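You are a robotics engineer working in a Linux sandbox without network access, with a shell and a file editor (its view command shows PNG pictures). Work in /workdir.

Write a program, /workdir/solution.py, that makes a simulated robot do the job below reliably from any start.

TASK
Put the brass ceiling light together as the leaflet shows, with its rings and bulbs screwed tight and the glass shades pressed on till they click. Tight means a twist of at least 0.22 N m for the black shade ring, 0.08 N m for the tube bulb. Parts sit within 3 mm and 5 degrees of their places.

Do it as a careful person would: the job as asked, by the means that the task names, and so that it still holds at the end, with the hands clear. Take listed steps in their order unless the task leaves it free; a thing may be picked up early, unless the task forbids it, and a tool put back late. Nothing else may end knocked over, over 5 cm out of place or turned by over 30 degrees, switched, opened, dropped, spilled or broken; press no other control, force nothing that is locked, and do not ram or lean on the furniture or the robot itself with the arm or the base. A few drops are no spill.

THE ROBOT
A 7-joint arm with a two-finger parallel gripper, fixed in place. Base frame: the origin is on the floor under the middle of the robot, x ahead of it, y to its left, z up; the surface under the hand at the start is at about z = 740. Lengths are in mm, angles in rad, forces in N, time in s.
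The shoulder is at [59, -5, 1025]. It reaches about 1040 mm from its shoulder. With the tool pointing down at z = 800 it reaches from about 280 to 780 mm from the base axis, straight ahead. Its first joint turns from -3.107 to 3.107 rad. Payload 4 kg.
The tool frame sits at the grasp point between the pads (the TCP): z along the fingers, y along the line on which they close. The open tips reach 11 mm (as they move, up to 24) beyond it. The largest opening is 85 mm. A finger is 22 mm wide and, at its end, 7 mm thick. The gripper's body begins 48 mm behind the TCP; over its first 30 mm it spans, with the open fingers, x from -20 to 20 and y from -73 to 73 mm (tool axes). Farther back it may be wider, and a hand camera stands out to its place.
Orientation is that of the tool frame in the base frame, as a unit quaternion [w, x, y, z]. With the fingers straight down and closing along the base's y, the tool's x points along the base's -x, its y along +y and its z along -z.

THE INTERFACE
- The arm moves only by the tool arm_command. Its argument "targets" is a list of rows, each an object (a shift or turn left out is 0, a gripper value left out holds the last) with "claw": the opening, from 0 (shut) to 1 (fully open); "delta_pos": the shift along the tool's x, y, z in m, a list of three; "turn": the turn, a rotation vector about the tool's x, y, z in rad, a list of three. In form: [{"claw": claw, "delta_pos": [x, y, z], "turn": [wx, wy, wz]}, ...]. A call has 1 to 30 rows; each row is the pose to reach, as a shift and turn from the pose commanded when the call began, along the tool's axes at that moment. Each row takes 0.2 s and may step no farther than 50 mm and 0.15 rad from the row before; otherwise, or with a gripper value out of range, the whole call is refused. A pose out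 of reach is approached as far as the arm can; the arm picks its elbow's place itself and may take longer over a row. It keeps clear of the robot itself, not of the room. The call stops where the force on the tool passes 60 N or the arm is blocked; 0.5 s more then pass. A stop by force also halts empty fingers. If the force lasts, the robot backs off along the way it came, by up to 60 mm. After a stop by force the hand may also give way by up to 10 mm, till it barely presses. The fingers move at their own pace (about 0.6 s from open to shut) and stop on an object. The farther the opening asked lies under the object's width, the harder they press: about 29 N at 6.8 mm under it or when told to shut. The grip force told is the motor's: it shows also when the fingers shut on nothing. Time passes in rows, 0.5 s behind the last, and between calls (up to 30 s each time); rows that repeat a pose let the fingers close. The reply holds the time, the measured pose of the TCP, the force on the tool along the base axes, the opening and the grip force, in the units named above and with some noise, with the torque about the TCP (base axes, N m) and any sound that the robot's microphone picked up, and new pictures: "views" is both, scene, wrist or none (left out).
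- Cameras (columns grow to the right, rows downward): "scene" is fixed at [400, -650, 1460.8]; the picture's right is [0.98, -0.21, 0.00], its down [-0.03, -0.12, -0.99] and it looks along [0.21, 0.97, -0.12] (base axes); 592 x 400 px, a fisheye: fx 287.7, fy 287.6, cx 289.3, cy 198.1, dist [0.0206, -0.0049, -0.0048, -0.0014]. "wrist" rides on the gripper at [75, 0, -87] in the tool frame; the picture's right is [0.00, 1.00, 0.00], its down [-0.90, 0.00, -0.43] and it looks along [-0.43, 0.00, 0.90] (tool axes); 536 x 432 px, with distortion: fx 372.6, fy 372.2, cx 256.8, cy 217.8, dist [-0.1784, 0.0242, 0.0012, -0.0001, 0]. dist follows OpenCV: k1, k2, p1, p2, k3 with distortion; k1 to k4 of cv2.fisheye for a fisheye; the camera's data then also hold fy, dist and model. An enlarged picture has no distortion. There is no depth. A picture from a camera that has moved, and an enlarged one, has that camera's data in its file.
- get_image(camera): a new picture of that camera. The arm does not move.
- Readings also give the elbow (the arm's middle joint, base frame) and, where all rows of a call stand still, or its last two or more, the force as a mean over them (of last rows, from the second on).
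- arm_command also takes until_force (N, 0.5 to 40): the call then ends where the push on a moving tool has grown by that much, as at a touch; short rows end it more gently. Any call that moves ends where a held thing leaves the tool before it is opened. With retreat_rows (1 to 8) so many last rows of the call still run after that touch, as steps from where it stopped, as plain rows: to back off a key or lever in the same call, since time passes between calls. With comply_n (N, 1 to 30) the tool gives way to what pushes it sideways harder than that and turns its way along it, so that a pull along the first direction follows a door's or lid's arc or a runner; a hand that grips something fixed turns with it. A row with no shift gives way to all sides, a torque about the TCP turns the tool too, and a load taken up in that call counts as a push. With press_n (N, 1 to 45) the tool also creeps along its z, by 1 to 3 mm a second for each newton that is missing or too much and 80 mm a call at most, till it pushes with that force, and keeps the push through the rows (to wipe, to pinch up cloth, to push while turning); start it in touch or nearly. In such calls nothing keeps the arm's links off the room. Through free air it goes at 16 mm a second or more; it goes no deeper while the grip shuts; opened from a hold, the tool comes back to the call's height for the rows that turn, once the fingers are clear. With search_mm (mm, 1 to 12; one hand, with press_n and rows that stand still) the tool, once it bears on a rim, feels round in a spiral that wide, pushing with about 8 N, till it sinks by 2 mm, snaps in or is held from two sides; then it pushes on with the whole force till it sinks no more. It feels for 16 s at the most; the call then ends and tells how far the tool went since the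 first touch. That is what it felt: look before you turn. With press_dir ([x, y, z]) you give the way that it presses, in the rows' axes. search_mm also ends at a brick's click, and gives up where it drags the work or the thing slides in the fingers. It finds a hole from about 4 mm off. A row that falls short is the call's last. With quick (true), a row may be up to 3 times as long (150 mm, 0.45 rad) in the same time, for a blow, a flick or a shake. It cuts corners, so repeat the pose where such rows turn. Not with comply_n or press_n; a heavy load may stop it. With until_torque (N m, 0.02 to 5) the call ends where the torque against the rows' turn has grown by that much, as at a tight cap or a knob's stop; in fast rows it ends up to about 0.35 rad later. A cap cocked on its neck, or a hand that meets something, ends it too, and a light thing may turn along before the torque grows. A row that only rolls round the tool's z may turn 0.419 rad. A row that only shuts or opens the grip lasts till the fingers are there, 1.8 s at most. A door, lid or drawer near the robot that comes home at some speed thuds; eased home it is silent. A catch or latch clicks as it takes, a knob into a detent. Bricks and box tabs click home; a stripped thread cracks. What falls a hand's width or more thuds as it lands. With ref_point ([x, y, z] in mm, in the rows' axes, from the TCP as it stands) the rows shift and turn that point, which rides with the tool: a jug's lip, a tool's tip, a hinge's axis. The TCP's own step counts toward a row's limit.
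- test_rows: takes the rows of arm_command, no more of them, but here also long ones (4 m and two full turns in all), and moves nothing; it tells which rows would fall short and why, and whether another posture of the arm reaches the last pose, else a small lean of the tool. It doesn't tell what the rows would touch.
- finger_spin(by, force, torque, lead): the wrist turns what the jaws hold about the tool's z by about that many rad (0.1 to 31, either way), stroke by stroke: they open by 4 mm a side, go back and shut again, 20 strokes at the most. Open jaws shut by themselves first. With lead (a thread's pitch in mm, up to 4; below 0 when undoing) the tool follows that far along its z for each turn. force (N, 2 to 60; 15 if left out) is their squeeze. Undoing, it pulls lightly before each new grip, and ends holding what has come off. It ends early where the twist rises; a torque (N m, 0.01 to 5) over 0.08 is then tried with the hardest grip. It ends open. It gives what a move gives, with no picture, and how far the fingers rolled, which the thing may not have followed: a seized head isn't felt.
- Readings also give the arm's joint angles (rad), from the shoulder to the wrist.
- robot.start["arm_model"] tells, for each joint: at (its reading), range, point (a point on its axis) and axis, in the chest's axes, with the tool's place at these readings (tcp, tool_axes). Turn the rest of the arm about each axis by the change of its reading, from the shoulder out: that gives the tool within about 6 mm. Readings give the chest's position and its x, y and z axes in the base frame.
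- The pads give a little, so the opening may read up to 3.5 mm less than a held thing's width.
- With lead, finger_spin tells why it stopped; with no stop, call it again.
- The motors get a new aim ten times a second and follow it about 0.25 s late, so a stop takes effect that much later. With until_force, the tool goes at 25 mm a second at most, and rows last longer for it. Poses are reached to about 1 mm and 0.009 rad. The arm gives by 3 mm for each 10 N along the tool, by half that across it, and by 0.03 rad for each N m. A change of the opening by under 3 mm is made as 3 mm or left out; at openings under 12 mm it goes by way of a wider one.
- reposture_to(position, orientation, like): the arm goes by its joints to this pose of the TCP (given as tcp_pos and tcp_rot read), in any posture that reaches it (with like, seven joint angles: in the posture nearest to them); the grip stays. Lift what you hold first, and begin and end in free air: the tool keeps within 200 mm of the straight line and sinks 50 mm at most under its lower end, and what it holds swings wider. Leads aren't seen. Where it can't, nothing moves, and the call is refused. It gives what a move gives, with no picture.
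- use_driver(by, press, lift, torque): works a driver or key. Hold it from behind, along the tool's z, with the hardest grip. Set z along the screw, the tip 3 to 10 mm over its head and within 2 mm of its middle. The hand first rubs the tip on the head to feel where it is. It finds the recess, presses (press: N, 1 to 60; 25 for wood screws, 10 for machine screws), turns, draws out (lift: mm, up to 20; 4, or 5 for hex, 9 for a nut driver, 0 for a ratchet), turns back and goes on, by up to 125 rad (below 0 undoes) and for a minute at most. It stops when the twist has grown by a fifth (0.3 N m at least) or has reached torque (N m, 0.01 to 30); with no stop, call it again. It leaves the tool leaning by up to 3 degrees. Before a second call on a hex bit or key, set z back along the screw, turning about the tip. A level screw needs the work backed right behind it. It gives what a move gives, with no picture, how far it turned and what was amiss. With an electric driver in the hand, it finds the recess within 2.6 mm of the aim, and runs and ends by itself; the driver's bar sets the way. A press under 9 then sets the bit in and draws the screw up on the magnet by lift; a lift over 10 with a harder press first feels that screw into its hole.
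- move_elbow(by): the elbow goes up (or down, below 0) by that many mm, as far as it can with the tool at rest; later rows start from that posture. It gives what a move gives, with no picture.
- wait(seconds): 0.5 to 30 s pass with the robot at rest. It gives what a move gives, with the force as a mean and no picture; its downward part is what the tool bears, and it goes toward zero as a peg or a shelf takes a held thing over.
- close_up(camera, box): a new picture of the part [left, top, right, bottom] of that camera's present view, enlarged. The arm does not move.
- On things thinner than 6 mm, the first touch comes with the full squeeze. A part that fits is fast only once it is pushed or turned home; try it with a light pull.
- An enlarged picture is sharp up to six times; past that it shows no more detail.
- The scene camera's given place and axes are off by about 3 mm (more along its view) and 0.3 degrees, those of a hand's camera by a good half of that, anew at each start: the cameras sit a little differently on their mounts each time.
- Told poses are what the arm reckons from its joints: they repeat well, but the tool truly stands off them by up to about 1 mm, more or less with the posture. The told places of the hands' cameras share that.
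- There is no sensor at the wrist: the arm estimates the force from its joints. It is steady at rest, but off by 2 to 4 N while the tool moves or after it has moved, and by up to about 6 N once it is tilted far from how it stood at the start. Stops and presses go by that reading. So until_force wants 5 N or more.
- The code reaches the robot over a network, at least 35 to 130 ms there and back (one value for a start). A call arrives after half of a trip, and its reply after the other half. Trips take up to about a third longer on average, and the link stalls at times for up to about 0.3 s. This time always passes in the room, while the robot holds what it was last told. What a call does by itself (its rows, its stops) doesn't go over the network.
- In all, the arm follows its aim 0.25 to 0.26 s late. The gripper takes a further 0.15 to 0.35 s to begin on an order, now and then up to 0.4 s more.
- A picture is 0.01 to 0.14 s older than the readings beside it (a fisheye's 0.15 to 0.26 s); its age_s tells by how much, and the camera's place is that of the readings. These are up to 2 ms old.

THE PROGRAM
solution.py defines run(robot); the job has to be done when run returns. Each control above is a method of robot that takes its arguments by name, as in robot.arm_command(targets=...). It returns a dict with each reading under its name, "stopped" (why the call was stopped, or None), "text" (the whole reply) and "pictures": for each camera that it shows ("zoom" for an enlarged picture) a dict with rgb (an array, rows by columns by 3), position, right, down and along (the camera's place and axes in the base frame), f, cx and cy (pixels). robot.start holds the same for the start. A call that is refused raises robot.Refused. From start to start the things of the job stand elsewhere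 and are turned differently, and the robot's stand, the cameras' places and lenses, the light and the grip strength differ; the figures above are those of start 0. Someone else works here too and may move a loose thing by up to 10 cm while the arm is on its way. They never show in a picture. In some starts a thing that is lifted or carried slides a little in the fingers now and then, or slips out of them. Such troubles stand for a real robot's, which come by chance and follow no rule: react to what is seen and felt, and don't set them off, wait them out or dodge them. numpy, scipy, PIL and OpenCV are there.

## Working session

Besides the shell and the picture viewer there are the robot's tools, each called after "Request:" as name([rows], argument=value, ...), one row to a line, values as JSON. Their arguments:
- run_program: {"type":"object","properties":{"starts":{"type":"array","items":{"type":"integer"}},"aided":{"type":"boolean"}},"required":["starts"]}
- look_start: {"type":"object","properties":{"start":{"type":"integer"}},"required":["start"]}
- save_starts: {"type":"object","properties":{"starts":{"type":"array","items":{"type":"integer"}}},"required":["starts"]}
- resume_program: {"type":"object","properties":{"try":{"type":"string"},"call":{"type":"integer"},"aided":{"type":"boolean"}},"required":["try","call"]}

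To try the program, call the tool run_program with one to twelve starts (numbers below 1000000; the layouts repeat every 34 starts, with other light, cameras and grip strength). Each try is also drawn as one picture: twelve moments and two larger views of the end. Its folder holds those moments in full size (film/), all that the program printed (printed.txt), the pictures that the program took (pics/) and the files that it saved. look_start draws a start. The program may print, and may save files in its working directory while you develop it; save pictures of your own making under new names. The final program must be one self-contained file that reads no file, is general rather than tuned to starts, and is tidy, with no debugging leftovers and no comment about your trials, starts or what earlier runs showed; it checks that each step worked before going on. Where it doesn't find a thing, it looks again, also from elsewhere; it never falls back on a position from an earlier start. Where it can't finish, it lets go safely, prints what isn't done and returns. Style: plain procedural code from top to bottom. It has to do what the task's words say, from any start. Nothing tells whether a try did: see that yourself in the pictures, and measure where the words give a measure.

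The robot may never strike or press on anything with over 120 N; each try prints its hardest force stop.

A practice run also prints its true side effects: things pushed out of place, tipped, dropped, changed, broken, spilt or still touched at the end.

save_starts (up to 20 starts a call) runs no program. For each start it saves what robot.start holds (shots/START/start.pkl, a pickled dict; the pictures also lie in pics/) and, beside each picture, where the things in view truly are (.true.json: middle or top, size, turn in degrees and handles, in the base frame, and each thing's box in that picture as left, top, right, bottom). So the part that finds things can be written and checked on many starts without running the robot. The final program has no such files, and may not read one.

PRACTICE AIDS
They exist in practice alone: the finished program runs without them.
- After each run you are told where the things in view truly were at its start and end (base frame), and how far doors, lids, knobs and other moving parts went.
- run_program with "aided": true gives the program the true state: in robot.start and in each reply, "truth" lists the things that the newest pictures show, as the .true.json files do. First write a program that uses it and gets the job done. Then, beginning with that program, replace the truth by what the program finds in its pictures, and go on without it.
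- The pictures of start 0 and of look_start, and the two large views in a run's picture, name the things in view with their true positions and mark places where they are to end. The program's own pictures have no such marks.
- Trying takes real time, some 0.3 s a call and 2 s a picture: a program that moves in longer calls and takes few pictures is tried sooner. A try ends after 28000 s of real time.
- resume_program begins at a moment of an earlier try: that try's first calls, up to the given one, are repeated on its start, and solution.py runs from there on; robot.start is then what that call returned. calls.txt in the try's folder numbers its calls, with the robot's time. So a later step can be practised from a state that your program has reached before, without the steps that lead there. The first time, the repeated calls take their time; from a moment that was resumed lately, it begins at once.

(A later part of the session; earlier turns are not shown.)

```bash
cd /workdir && cat src/a_head.py src/b_arm.py
```

```text
"""Assemble the brass ceiling light: galleries, rings, bulbs, shades, three of each.

Lengths are in mm and angles in rad. A thing is a dict with its kind, its centre "c" and its
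axis "a", which points up when the thing sits in its place on the light.
"""
import contextlib
import itertools
import math
import re

import cv2
import numpy as np
from scipy import ndimage, optimize
from scipy.spatial.transform import Rotation

UP = np.array([0.0, 0.0, 1.0])
DOWN_TOOL = np.diag([1.0, -1.0, -1.0])      # fingers down, camera on the +x side
FULL_OPEN = 85.0
CAMERA = np.array([75.0, 0.0, -87.0])       # in the tool frame
SIGHT = np.array([-0.259, 0.0, 0.966])      # a line of sight from it that passes the fingers
MAST_SIDE = 1.55                            # the first joint's limit towards the robot's own mast

APPROACH = 100.0
LIFT = 80.0
DETOUR = 5.0                                # the price of laying a part down to grip it anew
TIGHT_PRICE = 6.5                           # a grasp that costs more has little room

ORDER = ("gallery", "ring", "bulb", "shade")
FLAT = ("gallery", "ring")
MATERIAL = {"gallery": "brass", "ring": "black", "bulb": "amber", "shade": "green"}

# Radius and length of the parts, and the opening that the jaws read on them.
RADIUS = {"gallery": 29.0, "ring": 21.0, "bulb": 12.5, "shade": 29.0}
LENGTH = {"gallery": 15.0, "ring": 13.0, "bulb": 85.0, "shade": 120.0}
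GRIP_WIDTH = {"gallery": 56.3, "ring": 42.0, "bulb": 25.0, "shade": 57.0}

# The light bar: heights are counted from the table.
BAR_HALF = (165.0, 40.0)
BAR_TOP = 25.0
SOCKET_PITCH = 115.0
SOCKET_TOP = 78.0

# The bulb rack, and how far it may be slid from where it stood.
RACK_HALF = (90.0, 28.0)
RACK_TOP = 27.0
RACK_LEEWAY = 36.0

# A part's underside when it is home, when it is only put on, when it has found its way in (well,
# and well enough where no better place is felt), and when it passes over its socket.
SEAT = {"gallery": 40.0, "ring": 55.0, "bulb": 58.5, "shade": 48.5}
REST = {"gallery": 40.0, "ring": 64.0, "bulb": 66.5, "shade": 50.0}
ENTERED = {"gallery": (68, 68), "ring": (71, 71), "bulb": (72.5, 72.5), "shade": (54, 63)}
PASS = {"gallery": 100.0, "ring": 100.0, "bulb": 100.0, "shade": 165.0}

# Where to try when a part lands on its socket's rim: along and across the fingers.
PROBES = [(0, 0), (2.5, 0), (-2.5, 0), (0, 2.5), (0, -2.5), (5, 0), (-5, 0), (3, 3), (-3, 3), (3, -3), (-3, -3)]

# Squeeze (N), twist (N m) and pitch for screwing.
THREAD = {"ring": {"force": 20, "torque": 0.3, "lead": 3.0},
          "bulb": {"force": 15, "torque": 0.12, "lead": 2.8}}

state = {}


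# ---------------------------------------------------------------- geometry

def unit(v):
    return v / np.linalg.norm(v, axis=-1, keepdims=True)


def spin(axis, angle):
    """Rotation matrices about one unit axis, for one angle or an array of them."""
    k = np.cross(np.eye(3), axis)
    angle = np.asarray(angle, float)[..., None, None]
    return np.eye(3) + np.sin(angle) * k + (1 - np.cos(angle)) * (k @ k)


def rot_y(angle):
    return spin([0.0, 1.0, 0.0], angle)


def rot_z(angle):
    return spin(UP, angle)


def apply(matrices, vectors):
    return (matrices @ np.asarray(vectors, float)[..., None])[..., 0]


def heading(angle):
    angle = np.asarray(angle, float)
    return np.stack([np.cos(angle), np.sin(angle), 0 * angle], -1)


def bearing(v):
    return math.atan2(v[1], v[0])


def turn_onto(a, b):
    """The shortest rotation that takes the unit vector a to b."""
    return Rotation.align_vectors([b], [a])[0].as_matrix()


def rotation_size(matrix):
    return Rotation.from_matrix(matrix).magnitude()


# ---------------------------------------------------------------- the arm and the hand

def read_arm_model(start):
    model = {key: np.array(value, float) for key, value in start["arm_model"].items()}
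    model["point"] += start["chest position"]
    model["tcp"] += start["chest position"]
    model["range"][0, 1] = MAST_SIDE
    point = model["point"]
    model["shoulder"] = np.array([point[0, 0], point[0, 1], point[1, 2]])
    model["upper"] = abs((point[3] - point[1]) @ model["axis"][2])
    model["fore"] = abs((point[5] - point[3]) @ model["axis"][4])
    model["hand"] = abs((model["tcp"] - point[5]) @ model["axis"][6])
    state["arm"] = model


def forward(q):
    """TCP, tool axes, and each joint's point and axis, for an array of postures."""
    arm = state["arm"]
    rot, shift = np.eye(3), np.zeros(q.shape[:-1] + (3,))
    points, axes = [], []
    for j in range(7):
        points.append(shift + apply(rot, arm["point"][j]))
        axes.append(0 * shift + apply(rot, arm["axis"][j]))
        rot = rot @ spin(unit(arm["axis"][j]), q[..., j] - arm["at"][j])
        shift = points[-1] - apply(rot, arm["point"][j])
    return (shift + apply(rot, arm["tcp"]), rot @ arm["tool_axes"].T,
            np.stack(points, -2), np.stack(axes, -2))


def postures(p, rot):
    """Postures (n, branches, 7) for n poses, and how far each stays from the arm's limits."""
    arm = state["arm"]
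    upper, fore = arm["upper"], arm["fore"]
    swivel = np.array([0.0, 0.3, -0.3, 0.6, -0.6, 0.9, -0.9])[:, None]
    wrist = (p - arm["hand"] * rot[..., 2] - arm["shoulder"])[:, None]
    span = np.linalg.norm(wrist, axis=-1, keepdims=True)
    spare = (upper + fore - 4 - span[..., 0]) / 60
    span = np.clip(span, upper - fore + 1, upper + fore - 0.1)
    ahead = unit(wrist)
    side = unit(np.cross(UP, ahead))
    along = (upper ** 2 - fore ** 2 + span ** 2) / (2 * span)
    out = np.cos(swivel) * np.cross(ahead, side) + np.sin(swivel) * side
    elbow = ahead * along + np.sqrt(upper ** 2 - along ** 2) * out
    lean = np.where((elbow * wrist)[..., :2].sum(-1) < 0, -1.0, 1.0)
    q1 = np.arctan2(lean * elbow[..., 1], lean * elbow[..., 0])
    q2 = lean * np.arccos(elbow[..., 2] / upper)
    frame = rot_z(q1) @ rot_y(q2)
    forearm = apply(frame.swapaxes(-1, -2), unit(ahead * span - elbow))
    q3, q4 = -np.arctan2(forearm[..., 1], forearm[..., 0]), np.arccos(forearm[..., 2])
    rest = (frame @ rot_z(-q3) @ rot_y(q4)).swapaxes(-1, -2) @ rot[:, None] @ rot_z(math.pi)
    branches = []
    for sign in (1, -1):
        q5 = -np.arctan2(sign * rest[..., 1, 2], sign * rest[..., 0, 2])
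        q6 = sign * np.arccos(np.clip(rest[..., 2, 2], -1, 1))
        q7 = -np.arctan2(sign * rest[..., 2, 1], -sign * rest[..., 2, 0])
        branches.append(np.stack([q1, q2, q3, q4, q5, q6, q7], -1))
    q = np.concatenate(branches, 1)
    margin = np.minimum(q - arm["range"][:, 0], arm["range"][:, 1] - q).min(-1)
    near_column = (np.linalg.norm(wrist[..., :2], axis=-1) - 190) / 200
    return q, np.minimum(margin, np.minimum(spare, near_column))


def tip_reach(width):
    """How far the finger tips lie beyond the TCP at this opening."""
    return math.sqrt(57.5 ** 2 - (width / 2 - 5.7) ** 2) - 33.0


def hand_balls(width):
    """Balls (x, y, z, radius) in the tool frame that cover the hand at this opening."""
    h, t = width / 2, tip_reach(width)
    half = [(x, h + 3.5, t - 3.5, 3.5) for x in (-8, 0, 8)]
    half += [(x, h + 7, t - z, 7) for x in (-5, 5) for z in (13, 23, 33)]
    half += [(x, h + 8, t - 45, 9) for x in (-11, 11)]
    half += [(0, h + 23, t - 50, 12), (0, max(h + 20, 52), -75, 17), (0, 20, -68, 21),
             (58, 26, -145, 27)]
    middle = [(0, 0, -105, 42), (0, 0, -150, 42), (0, 0, -200, 42), (0, 0, -250, 45),
              (0, 0, -305, 56), (79, 0, -96, 25), (-45, 0, -98, 27)]
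    return np.array(half + [(x, -y, z, r) for x, y, z, r in half] + middle, float)


def part_balls(thing):
    """Balls that cover a part, in the frame that its centre and axis are given in."""
    radius, half = RADIUS[thing["kind"]], LENGTH[thing["kind"]] / 2
    rim = turn_onto(UP, thing["a"])
    size = min(7.0, half)
    return np.array([[*(thing["c"] + s * thing["a"] + rim @ heading(k) * (radius - size)), size]
                     for s in np.linspace(size - half, half - size, 1 + int(half / 12))
                     for k in np.arange(8) * math.pi / 4])


def solid(centre, axes, half):
    """A box (three half sizes) or a cylinder along the third axis (radius, half length)."""
    return {"c": np.asarray(centre, float), "axes": axes, "half": np.array(half, float)}


def part_solid(thing):
    return solid(thing["c"], turn_onto(UP, thing["a"]),
                 (RADIUS[thing["kind"]], LENGTH[thing["kind"]] / 2))


def distance(points, solids):
    """How far each point is from the nearest of the solids."""
    nearest = np.full(points.shape[:-1], 1e3)
    for one in solids:
        local = np.abs((points - one["c"]) @ one["axes"])
        if len(one["half"]) == 2:
            local = np.stack([np.hypot(local[..., 0], local[..., 1]), local[..., 2]], -1)
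        over = local - one["half"]
        gap = np.linalg.norm(np.maximum(over, 0), axis=-1) + np.minimum(over.max(-1), 0)
        nearest = np.minimum(nearest, gap)
    return nearest


def clearance(p, rot, balls, solids, finger_slack=0.0):
    """The smallest gap between balls that ride with the tool and the room, for each pose."""
    points = p[..., None, :] + balls[:, :3] @ rot.swapaxes(-1, -2)
    over_table = points[..., 2] - state["table"] + finger_slack * (balls[:, 3] < 10)
    return (np.minimum(distance(points, solids), over_table) - balls[:, 3]).min(-1)


# ---------------------------------------------------------------- moving

def note(reply):
    """Keep the newest readings, and notice a click or a part that has left the fingers."""
    w, x, y, z = reply["tcp_rot"]
    state["p"] = np.array(reply["tcp_pos"], float)
    state["rot"] = Rotation.from_quat([x, y, z, w]).as_matrix()
    state["q"] = np.array(reply["joint angles"], float)
    state["width"] = reply["grip_width"]
    state["force"] = np.array(reply["contact_force"], float)
    if state["held"] and (state["width"] < 0.72 * GRIP_WIDTH[state["held"]["kind"]]
                          or "left the tool" in (reply["stopped"] or "")):
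        state.update({"held": None, "stale": True, "lost at": state["p"]})
    for sound in re.findall("snap|click|pop", "".join(re.findall("heard:.*", reply["text"]))):
        state["clicked"] = sound != "pop"
    return reply


def drive(robot, places, rots, **options):
    """Run through these poses, one in each row."""
    shifts = (places - state["p"]) @ state["rot"] / 1000
    turns = Rotation.from_matrix(state["rot"].T @ rots).as_rotvec()
    rows = [{"delta_pos": shift.tolist(), "turn": turn.tolist()} for shift, turn in zip(shifts, turns)]
    return note(robot.arm_command(targets=rows, **options))


def move(robot, p, rot=None, step=40.0, **options):
    """Go straight to a pose, in rows of at most this many mm."""
    rot = state["rot"] if rot is None else rot
    while True:
        shift, turn = p - state["p"], Rotation.from_matrix(rot @ state["rot"].T).as_rotvec()
        count = math.ceil(max(np.linalg.norm(shift) / step, np.linalg.norm(turn) / 0.1, 1))
        shares = np.arange(1, min(count, 30) + 1)[:, None] / count
        rots = Rotation.from_rotvec(shares * turn).as_matrix() @ state["rot"]
        reply = drive(robot, state["p"] + shares * shift, rots, **options)
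        if count <= 30 or reply["stopped"] or "out of reach" in reply["text"]:
            return reply


def set_jaws(robot, width):
    return note(robot.arm_command(targets=[{"claw": min(width / FULL_OPEN, 1.0)}]))


def reposture(robot, p, rot, q):
    x, y, z, w = Rotation.from_matrix(rot).as_quat()
    return note(robot.reposture_to(position=[float(v) for v in p], like=[float(v) for v in q],
                                   orientation=[float(w), float(x), float(y), float(z)]))


def choose(path, rots, balls, solids, cost=0.0):
    """Pick the best of n short paths, given as places (steps, n, 3) and tool axes.

    Returns its index, the posture at its first step and its price, or None if none is free.
    """
    path = np.array(path)
    rots = np.broadcast_to(rots, path.shape + (3,))
    q, margin = map(np.array, zip(*map(postures, path, rots)))
    steady = np.abs(np.diff(q, axis=0)).max((0, 3), initial=0) < 1.0
    margin = np.where(steady, margin.min(0), -1)
    reached = margin.max(1) > 0.06
    gap = np.zeros(len(reached))
    gap[reached] = clearance(path[:, reached], rots[:, reached], balls, solids, 30.0).min(0)
    price = (cost + 12 / (np.clip(gap, 0, 25) + 2))[:, None] + 0.25 / np.clip(margin, 0.01, 0.35)
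    price += 0.5 * np.abs(q[0, ..., 2]) + 0.08 * np.abs(q[0] - state["q"]).max(-1)
    price += 2 * np.maximum(0.3 - np.abs(q[..., 5]).min(0), 0)
    price[(margin <= 0.06) | (gap[:, None] < 0.5)] = np.inf
    index, branch = np.unravel_index(np.argmin(price), price.shape)
    if not np.isfinite(price[index, branch]):
        return None
    return index, q[0, index, branch], price[index, branch]


def route_gap(corners, balls, solids):
    """The clearance of hand and forearm along straight lines between postures."""
    q = np.concatenate([np.linspace(a, b, 24) for a, b in zip(corners, corners[1:])])
    p, rot, joints, _ = forward(q)
    forearm = np.linspace(joints[:, 3], joints[:, 5], 6)
    return np.minimum(clearance(p, rot, balls, solids), distance(forearm, solids).min(0) - 50)


def exact_posture(p, rot, q):
    """Refine a rough posture with the arm's own model."""
    limits = state["arm"]["range"]
    for _ in range(8):
        now, axes_now, joints, axes = forward(q)
        jacobian = np.hstack([np.cross(axes, now - joints), 300 * axes]).T
        error = np.r_[p - now, 300 * Rotation.from_matrix(rot @ axes_now.T).as_rotvec()]
        q = q + jacobian.T @ np.linalg.solve(jacobian @ jacobian.T + 400 * np.eye(6), error)
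        q = np.clip(q, limits[:, 0] + 0.04, limits[:, 1] - 0.04)
    return q


def sweep(robot, start, end, p, rot):
    """Drive in rows to a pose, along the path that lies between two postures. True if it got there."""
    places, rots, _, _ = forward(np.linspace(start, end, 11))
    steps = np.linalg.norm(np.diff(places, axis=0), axis=1)
    turns = rotation_size(rots[1:] @ rots[:-1].swapaxes(1, 2))
    count = math.ceil(10 * max(steps.max() / 35, turns.max() / 0.09, 0.1))
    places, rots, _, _ = forward(np.linspace(start, end, count + 1))
    places += np.linspace(state["p"] - places[0], p - places[-1], count + 1)
    rots[-1] = rot
    for rows in np.array_split(np.arange(1, count + 1), math.ceil(count / 28)):
        if (drive(robot, places[rows], rots[rows])["stopped"]
                or np.linalg.norm(state["p"] - places[rows[-1]]) > 5
                or rotation_size(state["rot"].T @ rots[rows[-1]]) > 0.04):
            return False
    return True


def follow(robot, route, p, rot, is_clear, floor):
    """Go along a route of postures to the pose at its end. True if it got there.

    Left to find its own way the arm may swing wide, so it only does that above the floor, or
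    where the wrist is nearly straight, which rows can't steer it through.
    """
    stops = np.vstack([route[0]] + [np.linspace(a, b, 2 + int(np.abs(b - a)[:6].max() / 0.9))[1:]
                                    for a, b in zip(route, route[1:])])
    places, rots, _, _ = forward(stops)
    places[-1], rots[-1] = p, rot
    for start, end, place, axes in zip(stops, stops[1:], places[1:], rots[1:]):
        if (min(place[2], state["p"][2]) > floor or end[5] * state["q"][5] < 0.15) and is_clear(end):
            with contextlib.suppress(robot.Refused):
                if reposture(robot, place, axes, end)["stopped"]:
                    return False
                continue
        if not sweep(robot, start, end, place, axes):
            return False
    return True


def travel(robot, p, rot, q, balls, solids):
    """Go to a pose through free air, over whatever stands between. True if it got there."""
    q = exact_posture(p, rot, q)
    limits = state["arm"]["range"]

    def is_clear(posture):
        return route_gap([state["q"], posture], balls, solids).min() > min(room / 2, room - 4)

    for floor in (300, 300, 0, 0):
        routes = [[state["q"], q]]
        for rise, fold in itertools.product((0.1, 0.2, 0.35, 0.55), (0.0, -0.25, 0.25)):
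            bend = np.array([0, -rise, 0, fold, 0, 0, 0])
            routes.append([state["q"], *np.clip([state["q"] + bend, q + bend],
                                                limits[:, 0] + 0.1, limits[:, 1] - 0.1), q])
        gaps = [route_gap(route, balls, solids) for route in routes]
        enough = min(35.0, gaps[0][0] - 3, gaps[0][-1] - 3)
        best = np.argmax([min(gap.min(), enough) for gap in gaps])
        room = min(gaps[best].min(), enough)
        if room < min(enough, 5.0):
            return False
        if follow(robot, routes[best], p, rot, is_clear, state["table"] + floor):
            return True
    return False
```

```bash
cd /workdir && cat src/d_vision.py
```

```text
# ---------------------------------------------------------------- pictures

def project(view, points):
    local = (points - view["position"]) @ view["axes"]
    depth = np.maximum(local[..., 2], 1e-3)
    x, y = np.clip(local[..., 0] / depth, -1.3, 1.3), np.clip(local[..., 1] / depth, -1.3, 1.3)
    k1, k2, p1, p2, k3 = view["dist"]
    r2 = x * x + y * y
    scale = 1 + r2 * (k1 + r2 * (k2 + r2 * k3))
    u = x * scale + 2 * p1 * x * y + p2 * (r2 + 2 * x * x)
    v = y * scale + p1 * (r2 + 2 * y * y) + 2 * p2 * x * y
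    return np.stack([view["cx"] + view["f"] * u, view["cy"] + view["fy"] * v], -1)


def sample(image, pixels):
    """The image at these pixels; 0 outside it."""
    grid = pixels.reshape(pixels.shape[0], -1, 2).astype(np.float32)
    values = cv2.remap(image, grid, None, cv2.INTER_LINEAR)
    return values.reshape(pixels.shape[:-1] + image.shape[2:])


def mount_camera(view, correction):
    """Set the view's camera from its told place and a correction (shift, turn) in tool axes."""
    view["position"] = view["told position"] + view["rot"] @ correction[:3]
    view["axes"] = Rotation.from_rotvec(view["rot"] @ correction[3:]).as_matrix() @ view["told axes"]


def uncovered(view, balls):
    """1 where the picture is not hidden by these balls, which ride with the tool."""
    mask = np.ones(view["logs"].shape[:2], np.float32)
    centres = view["p"] + balls[:, :3] @ view["rot"].T
    depths = (centres - view["position"]) @ view["axes"][:, 2]
    for (u, v), depth, radius in zip(project(view, centres), depths, balls[:, 3]):
        if depth > 30 and radius < 15:
            cv2.circle(mask, (round(u), round(v)), round(view["f"] * (radius + 2.5) / depth), 0, -1)
    return mask


def make_view(reply):
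    """A wrist picture as brightness, redness and yellowness, each counted from the table's wood."""
    picture = reply["pictures"]["wrist"]
    view = {key: picture[key] for key in ("f", "fy", "cx", "cy", "dist")}
    view.update({"p": state["p"], "rot": state["rot"], "told position": picture["position"],
                 "told axes": np.stack([picture["right"], picture["down"], picture["along"]], 1)})
    mount_camera(view, state["camera"])
    logs = np.log(cv2.GaussianBlur(picture["rgb"].astype(np.float32), (0, 0), 0.7) + 4)
    red, green, blue = cv2.split(logs)
    view["logs"] = cv2.merge([green, red - green, green - blue])
    view["open"] = uncovered(view, riding_balls())
    balance(view)
    return view


def balance(view):
    """Find the wood's colour in this picture: near the known one, else the commonest warm one."""
    pixels = view["logs"][::4, ::4].reshape(-1, 3)
    wood = state["wood"]
    if wood is None:
        reds, yellows = np.arange(0.0, 0.3, 0.01), np.arange(0.17, 0.46, 0.01)
        counts = np.histogram2d(*pixels[pixels[:, 0] > 4.5, 1:].T, [reds, yellows])[0]
        row, column = np.unravel_index(np.argmax(ndimage.gaussian_filter(counts, 1)), counts.shape)
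        wood = np.array([4.95, reds[row], yellows[column]])
    for reach in (0.05, 0.04, 0.03):
        near = (np.abs(pixels - wood) < (0.45, reach * 0.7, reach)).all(1)
        if near.sum() > 600:
            wood = np.median(pixels[near], 0)
    view["colour"] = view["logs"] - wood.astype(np.float32)


def look(robot):
    return make_view(note(robot.arm_command(targets=[{}], views="wrist")))


def ramp(values, low, high):
    return np.clip((values - low) / (high - low), 0, 1)


def material(view, name):
    """How much each pixel looks like a material, from 0 to 1."""
    light, red, yellow = cv2.split(view["colour"])
    if name == "brass":
        return ramp(yellow, 0.14, 0.30)
    if name == "black":
        return ramp(light, -0.45, -0.8) * ramp(yellow, 0.2, 0.1) * ramp(yellow, -0.6, -0.45)
    if name == "amber":
        return (ramp(yellow, 0.03, 0.10) * ramp(yellow, 0.34, 0.24) * ramp(red, -0.03, 0.0)
                * ramp(light, -0.5, -0.3))
    if name == "silver":
        return ramp(yellow, -0.03, -0.12) * ramp(red, -0.25, -0.15)
    if name == "green":
        return (ramp(red, -0.08, -0.15) * ramp(0.6 * yellow - red, 0.07, 0.14)
                * ramp(yellow, -0.55, -0.42) * ramp(light, -1.3, -1.0))
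    if name == "blue":
        return ramp(yellow, -0.4, -0.55)
    if name == "paper":
        return (ramp(yellow, -0.09, -0.15) * ramp(yellow, -0.36, -0.3) * ramp(light, -0.7, -0.45)
                * ramp(red, -0.2, -0.14))
    return ramp(np.hypot(red * 1.5, yellow), 0.09, 0.06) * ramp(light, -0.9, -0.6)


# ---------------------------------------------------------------- finding things on the table

def ground_grid(centre, half, height, cell):
    steps = np.arange(-half, half + 1, cell)
    x, y = np.meshgrid(centre[0] + steps, centre[1] + steps, indexing="ij")
    return np.stack([x, y, 0 * x + state["table"] + height], -1)


def plan_view(views, grid, names):
    """Materials on a level grid, mixed from the views that look most steeply at each cell."""
    total, maps = 0.0, dict.fromkeys(names, 0.0)
    for view in views:
        pixels = project(view, grid)
        steep = unit(view["position"] - grid)[..., 2]
        weight = (sample(view["open"], pixels) > 0.99) * (steep > 0.45) * steep ** 12
        total = total + weight
        for name in names:
            maps[name] = maps[name] + weight * sample(material(view, name), pixels)
    maps = {name: (value / np.maximum(total, 1e-9)).astype(np.float32) for name, value in maps.items()}
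    return maps, (total > 0).astype(np.float32)


def stencil(kind, u, v):
    """The regions of a thing seen from above, as (material, weight, region); its body first.

    u runs along the thing, and v across it.
    """
    r, side = np.hypot(u, v), np.abs(v)

    def border(length, width, near, far):
        out = np.maximum(np.abs(u) - length, side - width)
        return (out > near) & (out < far)

    if kind == "gallery":
        return [("brass", 1, (r > 18) & (r < 27)), ("brass", -0.4, r < 7),
                ("brass", -1, (r > 35) & (r < 42)), ("wood", 0.3, (r > 35) & (r < 42))]
    if kind == "ring":
        return [("black", 1, (r > 15) & (r < 20.5)), ("black", -0.5, r < 8),
                ("black", -1, (r > 28) & (r < 34)), ("wood", 0.3, (r > 28) & (r < 34))]
    if kind == "bulb":
        return [("amber", 0.8, (u > -16) & (u < 39) & (side < 11)),
                ("silver", 0.4, (u > -42) & (u < -25) & (side < 5)),
                ("amber", -0.8, border(42, 12, 4, 10)), ("wood", 0.2, border(42, 12, 4, 10))]
    if kind == "shade":
        return [("green", 1, border(60, 29, -99, -2)), ("green", -0.7, border(64, 29, 4, 12)),
                ("wood", 0.3, border(64, 29, 4, 12))]
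    if kind == "bar":
        return [("brass", 1, border(*BAR_HALF, -16, -2)), ("brass", -1, border(*BAR_HALF, 5, 16)),
                ("wood", 0.3, border(*BAR_HALF, 5, 16))]
    if kind == "rack":
        return [("blue", 1, border(*RACK_HALF, -14, -2)), ("blue", -1, border(*RACK_HALF, 3, 12))]
    return [("paper", 1, (u > 1) & (u < 13) & (side < 205)), ("paper", -0.7, (u > -16) & (u < -3) & (side < 205)),
            ("paper", -0.6, (u > -4) & (u < 10) & (side > 218) & (side < 250)),
            ("wood", 0.3, (u > -16) & (u < -3) & (side < 205))]


# For each kind: the height to look at, the size of a cell, the stencil's reach, and the span
# (in half turns) and number of its headings.
SEARCH = {"gallery": (8, 3, 45, 1, 1), "ring": (7, 2.5, 35, 1, 1), "bulb": (12.5, 3, 60, 2, 32),
          "shade": (29, 5, 90, 1, 18), "bar": (20, 4, 196, 1, 60),
          "rack": (22, 4, 112, 1, 36), "leaflet": (0, 4, 256, 2, 120)}


def detect(views, kind, centre, half, count=1, least=0.6, seen=0.8):
    """The best matches for a kind within a square of the table, as (score, centre, heading)."""
    height, cell, reach, span, turns = SEARCH[kind]
    grid = ground_grid(centre, half + reach, height, cell)
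    x, y = np.meshgrid(*[np.arange(-reach, reach + 1, cell)] * 2, indexing="ij")
    maps, known = plan_view(views, grid, {name for name, _, _ in stencil(kind, x, y)})
    best, angles = np.zeros(known.shape), np.zeros(known.shape)
    for angle in np.arange(turns) * span * math.pi / turns:
        cos, sin = math.cos(angle), math.sin(angle)
        score = 0.0
        for index, (name, weight, region) in enumerate(stencil(kind, x * cos + y * sin, y * cos - x * sin)):
            kernel = (region / region.sum()).astype(np.float32)
            cover = cv2.filter2D(known, -1, kernel, borderType=cv2.BORDER_CONSTANT)
            share = cv2.filter2D(maps[name], -1, kernel, borderType=cv2.BORDER_CONSTANT)
            score = score + weight * share / np.maximum(cover, seen if index == 0 else 0.5)
        angles[score > best] = angle
        best = np.maximum(best, score)
    best[np.abs(grid - grid.mean((0, 1))).max(-1) > half] = 0
    found = []
    while len(found) < count and best.max() > least:
        peak = np.unravel_index(np.argmax(best), best.shape)
        found.append((best[peak], grid[peak].copy(), angles[peak]))
        offset = (grid - grid[peak]) @ rot_z(angles[peak])
        length, width = {"bulb": (60, 20), "shade": (90, 45)}.get(kind, (38, 38))
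        best[(np.abs(offset[..., 0]) < length) & (np.abs(offset[..., 1]) < width)] = 0
    return found


# ---------------------------------------------------------------- measuring things by their edges

# Each shape as cylinders (from, to, radius) and further circles (at, radius) along its axis,
# counted from its centre; those of a socket and of a hole in the rack are counted from the top.
CYLINDERS = {"gallery": [(-7.5, 0.5, 29), (0.5, 6, 24)], "ring": [(-6.5, 6.5, 21)],
             "bulb": [(-41, -30, 6.8), (-30, -23, 8.2), (-14, 31, 12.5)],
             "shade": [(-60, 60, 29)], "socket": [(-38, -3.8, 14)], "hole": []}
CIRCLES = {"gallery": [(7.5, 22.5), (7.5, 14.5), (-7.5, 16)], "ring": [(6.5, 16)],
           "bulb": [(-22, 8.4)], "shade": [], "socket": [(-1.3, 12), (-1.3, 9.25)], "hole": [(0, 9.25)]}

# The weights of the colour channels in an edge, and the steps to try for each of so many freedoms.
CONTRAST = np.float32([1.0, 3.0, 2.5])
LEVELS = {1: 41, 2: 21, 3: 15, 5: 5}


def shape_solids(thing):
    axes = turn_onto(UP, thing["a"])
    return [solid(thing["c"] + thing["a"] * (low + high) / 2, axes, (radius, (high - low) / 2))
            for low, high, radius in CYLINDERS[thing["kind"]]]


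def shape_edges(thing, eye):
    """Points on the edges that a thing can show to the eye, and the way each edge runs."""
    kind, centre, axis = thing["kind"], thing["c"], thing["a"]
    axes = turn_onto(UP, axis)
    points, ways = [], []
    circles = [(s, radius) for low, high, radius in CYLINDERS[kind] for s in (low, high)]
    for s, radius in CIRCLES[kind] + ([] if kind == "bulb" else circles):
        out = heading(np.linspace(0, 2 * math.pi, max(int(radius * 2.5), 30), endpoint=False)) @ axes.T
        points.append(centre + s * axis + radius * out)
        ways.append(np.cross(axis, out))
    towards = (eye - centre) - axis * ((eye - centre) @ axis)
    away = np.linalg.norm(towards)
    for (low, high, radius), sign in itertools.product(CYLINDERS[kind], (1, -1)):
        if away > radius * 1.2:
            out = spin(axis, sign * math.acos(radius / away)) @ towards / away
            stations = np.arange(low + 0.5, high, 0.8 if kind == "bulb" else 2.0)[:, None]
            points.append(centre + stations * axis + radius * out)
            ways.append(0 * stations + axis)
    if kind == "bulb":
        for s, radius, sign in ((30.5, 12.3, 1), (-36.3, 6.5, -1)):
            sight = unit(eye - centre - s * axis)
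            pole = unit(sign * axis - sight * (sign * axis @ sight))
            out = spin(sight, np.linspace(-1, 1, int(radius * 3))) @ pole
            points.append(centre + s * axis + radius * out)
            ways.append(np.cross(sight, out))
    return np.concatenate(points), np.concatenate(ways)


def visible_edges(view, things, covers=()):
    """The edge points of these things that nothing hides, and their normals in the picture."""
    points, ways = map(np.concatenate, zip(*[shape_edges(thing, view["position"]) for thing in things]))
    opaque = [one for thing in [*things, *covers] if thing["kind"] not in ("shade", "bulb")
              for one in shape_solids(thing)]
    rays = points + np.geomspace(1.5, 90, 14)[:, None, None] * unit(view["position"] - points)
    pixels = project(view, points)
    along = project(view, points + ways) - pixels
    keep = (distance(rays, opaque).min(0) > -0.4) & (np.linalg.norm(along, axis=-1) > 0.2)
    keep &= sample(view["open"], pixels) > 0.99
    return points[keep], unit(along[keep]) @ [[0, 1], [-1, 0]]


def edge_strengths(view, things, freedoms, trials, covers):
    """The mean strength of the picture's edges under those of the things, for each trial move."""
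    points, normals = visible_edges(view, things, covers)
    if len(points) < 25:
        return np.zeros(len(trials))
    pixels = project(view, points)
    flows = [way if pivot is None else np.cross(way, points - pivot) for way, pivot, _ in freedoms]
    gain = np.stack([((project(view, points + 0.01 * flow) - pixels) * normals).sum(-1) * 100
                     for flow in flows], -1)
    swing = np.abs(gain) * trials.max(0)
    span = swing.sum(1).max() + 6
    offsets = np.arange(-span, span, 0.25)
    profile = sample(view["colour"], pixels[:, None] + offsets[:, None] * normals[:, None]) * CONTRAST
    blur = max(swing.mean(0).max() / LEVELS[len(freedoms)] * 1.2, 0.5)
    slope = np.linalg.norm(ndimage.gaussian_filter1d(profile, 2.5, 1, order=1), axis=-1) * 4
    edge = ndimage.gaussian_filter1d(slope / (slope + 0.1), blur * 4, 1)
    return edge[np.arange(len(points)), np.rint((trials @ gain.T + span) * 4).astype(int)].mean(1)


def fit_edges(views, things, freedoms, covers=()):
    """Move things together till their edges lie on those of the pictures.

    Each freedom is (way, pivot, reach): a shift along the way if the pivot is None, else a turn.
    Returns the moved things and the mean strength of the edges under them, from 0 to 1.
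    """
    shares = np.linspace(-1, 1, LEVELS[len(freedoms)])
    shares = np.array(list(itertools.product(shares, repeat=len(freedoms))))
    for narrowing in (1.0, 0.35, 0.12, 0.04):
        trials = shares * [reach for _, _, reach in freedoms] * narrowing
        scores = np.mean([edge_strengths(view, things, freedoms, trials, covers) for view in views], 0)
        best = np.argmax(scores - 0.01 * narrowing * (shares ** 2).sum(1))
        for (way, pivot, _), amount in zip(freedoms, trials[best]):
            things = [moved(thing, way, pivot, amount) for thing in things]
    return things, scores[best]


def colour_match(view, thing):
    """How much more of a part's material lies inside its outline than just outside, up to 1."""
    outline = cv2.convexHull(project(view, shape_edges(thing, view["position"])[0]).astype(np.int32))
    inside = cv2.fillConvexPoly(np.zeros(view["open"].shape, np.uint8), outline, 1)
    band = (cv2.dilate(inside, np.ones((17, 17))) - cv2.dilate(inside, np.ones((5, 5)))) * view["open"]
    share, inside = material(view, MATERIAL[thing["kind"]]), inside * view["open"]
    return ((share * inside).sum() / max(inside.sum(), 0.6 * cv2.contourArea(outline), 1)
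            - (share * band).sum() / max(band.sum(), 1))


def moved(thing, way, pivot, amount):
    if pivot is None:
        return {**thing, "c": thing["c"] + way * amount}
    turn = spin(way, amount)
    return {**thing, "c": pivot + turn @ (thing["c"] - pivot), "a": turn @ thing["a"]}


def level_freedoms(reach, pivot=None, turn=0.0):
    shifts = [(way, None, reach) for way in np.eye(3)[:2]]
    return shifts if pivot is None else shifts + [(UP, pivot, turn)]
```

```bash
cd /workdir && cat src/e_scene.py
```

```text
# ---------------------------------------------------------------- what is known of the table

def socket(index):
    bar = state["bar"]
    top = bar["c"] + (index - 1) * SOCKET_PITCH * heading(bar["yaw"]) + SOCKET_TOP * UP
    return {"kind": "socket", "c": top, "a": UP}


def on_socket(index, kind, underside):
    rise = underside + LENGTH[kind] / 2 - SOCKET_TOP
    return {"kind": kind, "c": socket(index)["c"] + rise * UP, "a": UP}


def stack(index):
    """A socket and the parts that are on it."""
    return [socket(index)] + [on_socket(index, *entry) for entry in state["stacks"][index].items()]


def all_stacks():
    return stack(0) + stack(1) + stack(2)


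def lying(thing):
    return abs(thing["a"][2]) < 0.6


def free_sockets(kind):
    return [index for index in range(3) if kind not in state["stacks"][index]]


def fixed_solids():
    bar = state["bar"]
    solids = [solid(bar["c"], rot_z(bar["yaw"]), (*BAR_HALF, BAR_TOP)), *state["furniture"].values()]
    for index in range(3):
        solids.append(solid(socket(index)["c"] - 39 * UP, np.eye(3), (15, 39)))
        solids += [part_solid(thing) for thing in stack(index)[1:]]
    return solids


def obstacles(without=None):
    """Solids for all that stands on the table; one tall slab as long as it hasn't been seen."""
    if not state["overview"]:
        return [solid([0, 0, state["table"]], np.eye(3), (2000, 290))]
    return fixed_solids() + [part_solid(thing) for thing in state["loose"] if thing is not without]


def gap_around(thing, solids):
    """The smallest gap between a part and these solids."""
    balls = part_balls(thing)
    return (distance(balls[:, :3], solids) - balls[:, 3]).min()


def riding_balls():
    """Balls that cover the hand and what it holds."""
    balls = hand_balls(state["width"])
    return np.vstack([balls, part_balls(state["held"])]) if state["held"] else balls


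def go(robot, p, rot, q):
    return travel(robot, p, rot, q, riding_balls(), obstacles())


def table_point(azimuth, radius):
    return radius * heading(azimuth) + state["table"] * UP


def outward(point):
    return bearing(point - state["arm"]["shoulder"])


def leaned(rots, point, degrees):
    """Tool axes with the fingers tipped away from the robot by each of these angles."""
    leans = spin(heading(outward(point) - math.pi / 2), np.radians(degrees))
    return (leans[:, None] @ rots).reshape(-1, 3, 3)


# ---------------------------------------------------------------- looking

def inspect(robot, point, reach, turn=None, slant=0.0):
    """Look down at a point from this far, with the tool turned so from outward. None if it can't."""
    turns = np.arange(12) * math.pi / 6 if turn is None else np.array([turn])
    rots = leaned(rot_z(outward(point) + turns) @ DOWN_TOOL, point, np.arange(-20, 61, 10))
    places = point - rots @ (CAMERA + reach * SIGHT)
    cost = 6 * (np.arccos(-(rots @ SIGHT)[:, 2]) - slant) ** 2 - 0.1 * (rots * state["rot"]).sum((1, 2))
    best = choose([places], rots, riding_balls() + [0, 0, 0, 10], obstacles(), cost)
    return look(robot) if best and go(robot, places[best[0]], rots[best[0]], best[1]) else None


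def fit_bar(view, *reaches):
    """Correct the bar's place by the sockets and what is on them. True if they were seen."""
    fits = [fit_edges([view], all_stacks(), level_freedoms(reach, state["bar"]["c"], reach / 150))
            for reach in reaches]
    fitted, strength = max(fits, key=lambda fit: fit[1])
    if strength < 0.42:
        return False
    first, middle, last = [thing["c"] for thing in fitted if thing["kind"] == "socket"]
    state["bar"] = {"c": middle - SOCKET_TOP * UP, "yaw": bearing(last - first)}
    return True


def spot_bar(view, near):
    """Find the bar within reach of a point and take the wood's colour from around it."""
    before = state["bar"]
    for _, centre, yaw in detect([view], "bar", near, 130, least=0.55):
        if before and math.cos(yaw - before["yaw"]) < 0:
            yaw += math.pi
        state["bar"] = {"c": np.r_[centre[:2], state["table"]], "yaw": yaw}
        if fit_bar(view, 4, 7, 12):
            around = heading(np.arange(0, 2 * math.pi, 0.02)) * (220, 75, 0) @ rot_z(-yaw)
            pixels = project(view, state["bar"]["c"] + around)
            state["wood"] = np.median(sample(view["logs"], pixels)[sample(view["open"], pixels) > 0.99], 0)
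            return True
    state["bar"] = before
    return False


def check_bar(robot):
    """Measure the bar's place again from above, as work on it may have shifted it."""
    view = inspect(robot, socket(1)["c"], 340)
    return bool(view) and (fit_bar(view, 4) or spot_bar(view, state["bar"]["c"]))


def find_bar(robot):
    """Look over the table till the light bar shows. True if it did."""
    first = bearing(state["bar"]["c"] if state["bar"] else state["p"])
    for radius, offset in itertools.product((620, 780, 460), (0, 0.4, -0.4, 0.8, -0.8, 1.3, -1.3)):
        point = table_point(first + offset, radius)
        view = inspect(robot, point, 540, 0.0)
        for _, centre, _ in detect([view], "bar", point, 300, least=0.55) if view else []:
            view = inspect(robot, centre, 470, 0.0)
            if view and spot_bar(view, centre):
                return True
    return False


def fit_rack(view, reach):
    """Correct the rack's place by its three holes, if they show."""
    rack = state["furniture"].get("rack")
    if rack:
        holes = [{"kind": "hole", "c": rack["c"] + rack["axes"] @ (60 * k, 0, RACK_TOP), "a": UP}
                 for k in (-1, 0, 1)]
        if len(visible_edges(view, holes)[0]) > 40:
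            holes, strength = fit_edges([view], holes, level_freedoms(reach, rack["c"], reach / 70))
            if strength > 0.6:
                rack["c"] = holes[1]["c"] - RACK_TOP * UP
                rack["axes"] = rot_z(bearing(holes[2]["c"] - holes[0]["c"]))


def find_furniture(views):
    """The bulb rack and the leaflet, which the hand has to keep off."""
    for _, centre, yaw in detect(views, "rack", state["bar"]["c"], 420, least=0.55):
        state["furniture"]["rack"] = solid(centre - 22 * UP, rot_z(yaw), (*RACK_HALF, RACK_TOP))
        fit_rack(min(views, key=lambda view: np.linalg.norm(project(view, centre) - (260, 160))), 6)
    for _, foot, yaw in detect(views, "leaflet", state["bar"]["c"], 380, least=0.65):
        axes = rot_z(yaw) @ rot_y(0.5)
        state["furniture"]["leaflet"] = solid(foot + axes @ (57, 0, 130), axes, (60, 218, 178))


def measure(view, thing, reach):
    """A thing on the table moved onto its edges in the picture, and how strong those are."""
    turns = (thing["c"], min(reach / 45, 0.25)) if lying(thing) else ()
    axes = (UP, -UP) if thing["kind"] == "gallery" else (thing["a"],)     # a fallen one may lie on its head
    fits = [fit_edges([view], [{**thing, "a": axis}], level_freedoms(reach, *turns)) for axis in axes]
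    [thing], strength = fits[-1] if fits[-1][1] > fits[0][1] + 0.12 else fits[0]
    return thing, strength


def remeasure(view, thing):
    """Correct a loose part's place from a near picture. False if it isn't there."""
    if thing.get("stray"):
        return True
    seen, strength = measure(view, thing, 8)
    if strength < 0.36 or colour_match(view, seen) < 0.25:
        return False
    thing.update(seen)
    return True


def spot_parts(view):
    """The loose parts that one picture may show, each with a score and its line of sight."""
    eye, ahead = view["position"], view["axes"][:, 2]
    middle = eye + ahead * (state["table"] - eye[2]) / ahead[2]
    fixed, found = fixed_solids(), []
    for kind in filter(free_sockets, ORDER):
        for match, centre, angle in detect([view], kind, middle, 360, 5, 0.45 if kind == "shade" else 0.7):
            back = unit(eye - centre)
            sight = centre + np.arange(-2, 400, 4)[:, None] * back
            axis = heading(angle) if kind in ("bulb", "shade") else UP
            guesses = [(0.0, axis, 20), (31.0, UP, 35)] if kind == "shade" else [(0.0, axis, 9)]
            if distance(centre + back * RACK_TOP / back[2] - (SEARCH[kind][0] + 5) * UP, fixed) < -2:
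                guesses = [(RACK_TOP, axis, guesses[0][2])]     # it lies on the rack or on the bar
            for rise, axis, reach in guesses:
                if distance(sight[sight[:, 2] > centre[2] + rise - 3], fixed).min() > 3:
                    guess = {"kind": kind, "c": centre + back * rise / back[2], "a": axis}
                    thing, strength = measure(view, guess, reach)
                    match = 1.3 * colour_match(view, thing) if kind == "shade" else match
                    score = match + 2 * strength + back[2] - 0.4 * (rise == RACK_TOP)
                    if match > 0.7 and strength > 0.38:
                        found.append({**thing, "score": score, "sight": sight})
    return found


def merge_parts(found):
    """The best of the parts found, without those that overlap or show through a better one."""
    parts = []
    for thing in sorted(found, key=lambda thing: -thing["score"]):
        known = list(map(part_solid, parts))
        if distance(thing["sight"], known).min() > 2 and gap_around(thing, known) > -10:
            parts.append(thing)
    return parts


def survey(robot, wide=False):
    """Find the bar and all that lies around it afresh. True if the bar was found."""
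    if not state["held"]:
        set_jaws(robot, FULL_OPEN)
    if not find_bar(robot):
        return False
    azimuth, views = bearing(state["bar"]["c"]), []
    for radius, count, way in ((460, 3, 1), (640, 4, -1), (820, 3, 1)):
        span = 1.0 if wide else 0.17 * count
        for offset in np.linspace(-way * span, way * span, count + 3 * wide):
            views += filter(None, [inspect(robot, table_point(azimuth + offset, radius), 470, 0.0)])
    if not views:
        return False
    find_furniture(views)
    state.update(overview=views, loose=merge_parts(sum(map(spot_parts, views), [])), stale=False)
    return True


def fit_stray(views, point):
    """The gallery that fits best near a point, however it leans and whichever way up it is."""
    ways = heading(0.9 * np.arange(7))
    starts = [(point, UP)] + [(point + 24 * way, UP) for way in ways]
    if point[2] < state["table"] + BAR_TOP:
        starts += [(point + 22 * math.sin(tilt) * UP, spin(way, tilt) @ UP) for tilt in (0.5, 1.0) for way in ways]
    solids, fits = fixed_solids() + [solid([0, 0, state["table"] - 50], np.eye(3), (2000, 50))], []
    for (centre, lean), side in itertools.product(starts, (1, -1)):
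        thing = {"kind": "gallery", "c": centre, "a": side * lean}
        [thing], _ = fit_edges(views, [thing], level_freedoms(13), all_stacks())
        freedoms = [(way, None, 6) for way in np.eye(3)]
        freedoms += [(way, thing["c"], 0.25) for way in turn_onto(UP, lean).T[:2]]
        [thing], strength = fit_edges(views, [thing], freedoms, all_stacks())
        fits.append((thing, strength + 0.04 * side + 0.03 * min(gap_around(thing, solids) + 3, 0)))
    return max(fits, key=lambda fit: fit[1])


def stray_places(galleries):
    """Where a further gallery may be: at brass that is not accounted for, or between the sockets."""
    grid = ground_grid(state["bar"]["c"], 420, 8, 4)
    maps, _ = plan_view(state["overview"], grid + 8 * UP, ["brass"])
    known = fixed_solids() + list(map(part_solid, galleries))
    brass = ndimage.gaussian_filter(maps["brass"] * (distance(grid, known) > 5), 4)
    peaks = grid[(brass == ndimage.maximum_filter(brass, 9)) & (brass > 0.2)]
    between = [(socket(1)["c"] + 1.2 * socket(end)["c"]) / 2.2 + (BAR_TOP + 8 - SOCKET_TOP) * UP for end in (0, 2)]
    return sorted([*peaks, *between], key=lambda place: np.linalg.norm(place - state["bar"]["c"]))[:5]


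def find_stray(robot):
    """Look from three sides for a fallen gallery that leans on something or lies on the bar."""
    clear = [thing for thing in state["loose"]
             if thing["kind"] == "gallery" and gap_around(thing, obstacles(thing)) > 8]
    for place in stray_places(clear) if len(clear) < len(free_sockets("gallery")) else []:
        views = list(filter(None, [inspect(robot, place, 260, turn, 0.3) for turn in (2.1, 0.0, -2.1)]))
        stray, strength = fit_stray(views, place) if len(views) > 1 else (None, 0.0)
        LOG('stray', place, len(views), stray, strength)
        if strength > 0.48:
            state["loose"] = [thing for thing in state["loose"] if gap_around(thing, [part_solid(stray)]) > -14]
            state["loose"].append({**stray, "stray": True, "score": 5.0})
            return


def calibrate(robot):
    """Find the camera's true mount and the table's height from the sockets, seen from all sides."""
    sightings = []
    for turn in (2.1, 0.7, -0.7, -2.1):
        view = inspect(robot, socket(1)["c"], 300, turn)
        for index in range(3) if view else []:
            [seen], strength = fit_edges([view], [socket(index)], level_freedoms(5))
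            if strength > 0.6:
                sightings.append((view, index, project(view, seen["c"])))
    guess = np.r_[np.zeros(6), state["bar"]["c"], state["bar"]["yaw"]]
    spread = np.array([1.0, 1.0, 1.0, 0.002, 0.002, 0.002, 5.0, 5.0, 0.6, 0.03])

    def misses(steps):
        values = guess + steps * spread
        state.update(camera=values[:6], table=values[8], bar={"c": values[6:9], "yaw": values[9]})
        errors = [steps]
        for view, index, pixel in sightings:
            mount_camera(view, state["camera"])
            errors.append((project(view, socket(index)["c"]) - pixel) / 0.6)
        return np.concatenate(errors)

    misses(optimize.least_squares(misses, np.zeros(10), loss="soft_l1").x)
    for thing in state["loose"]:
        thing["c"][2] += state["table"] - guess[8]
```

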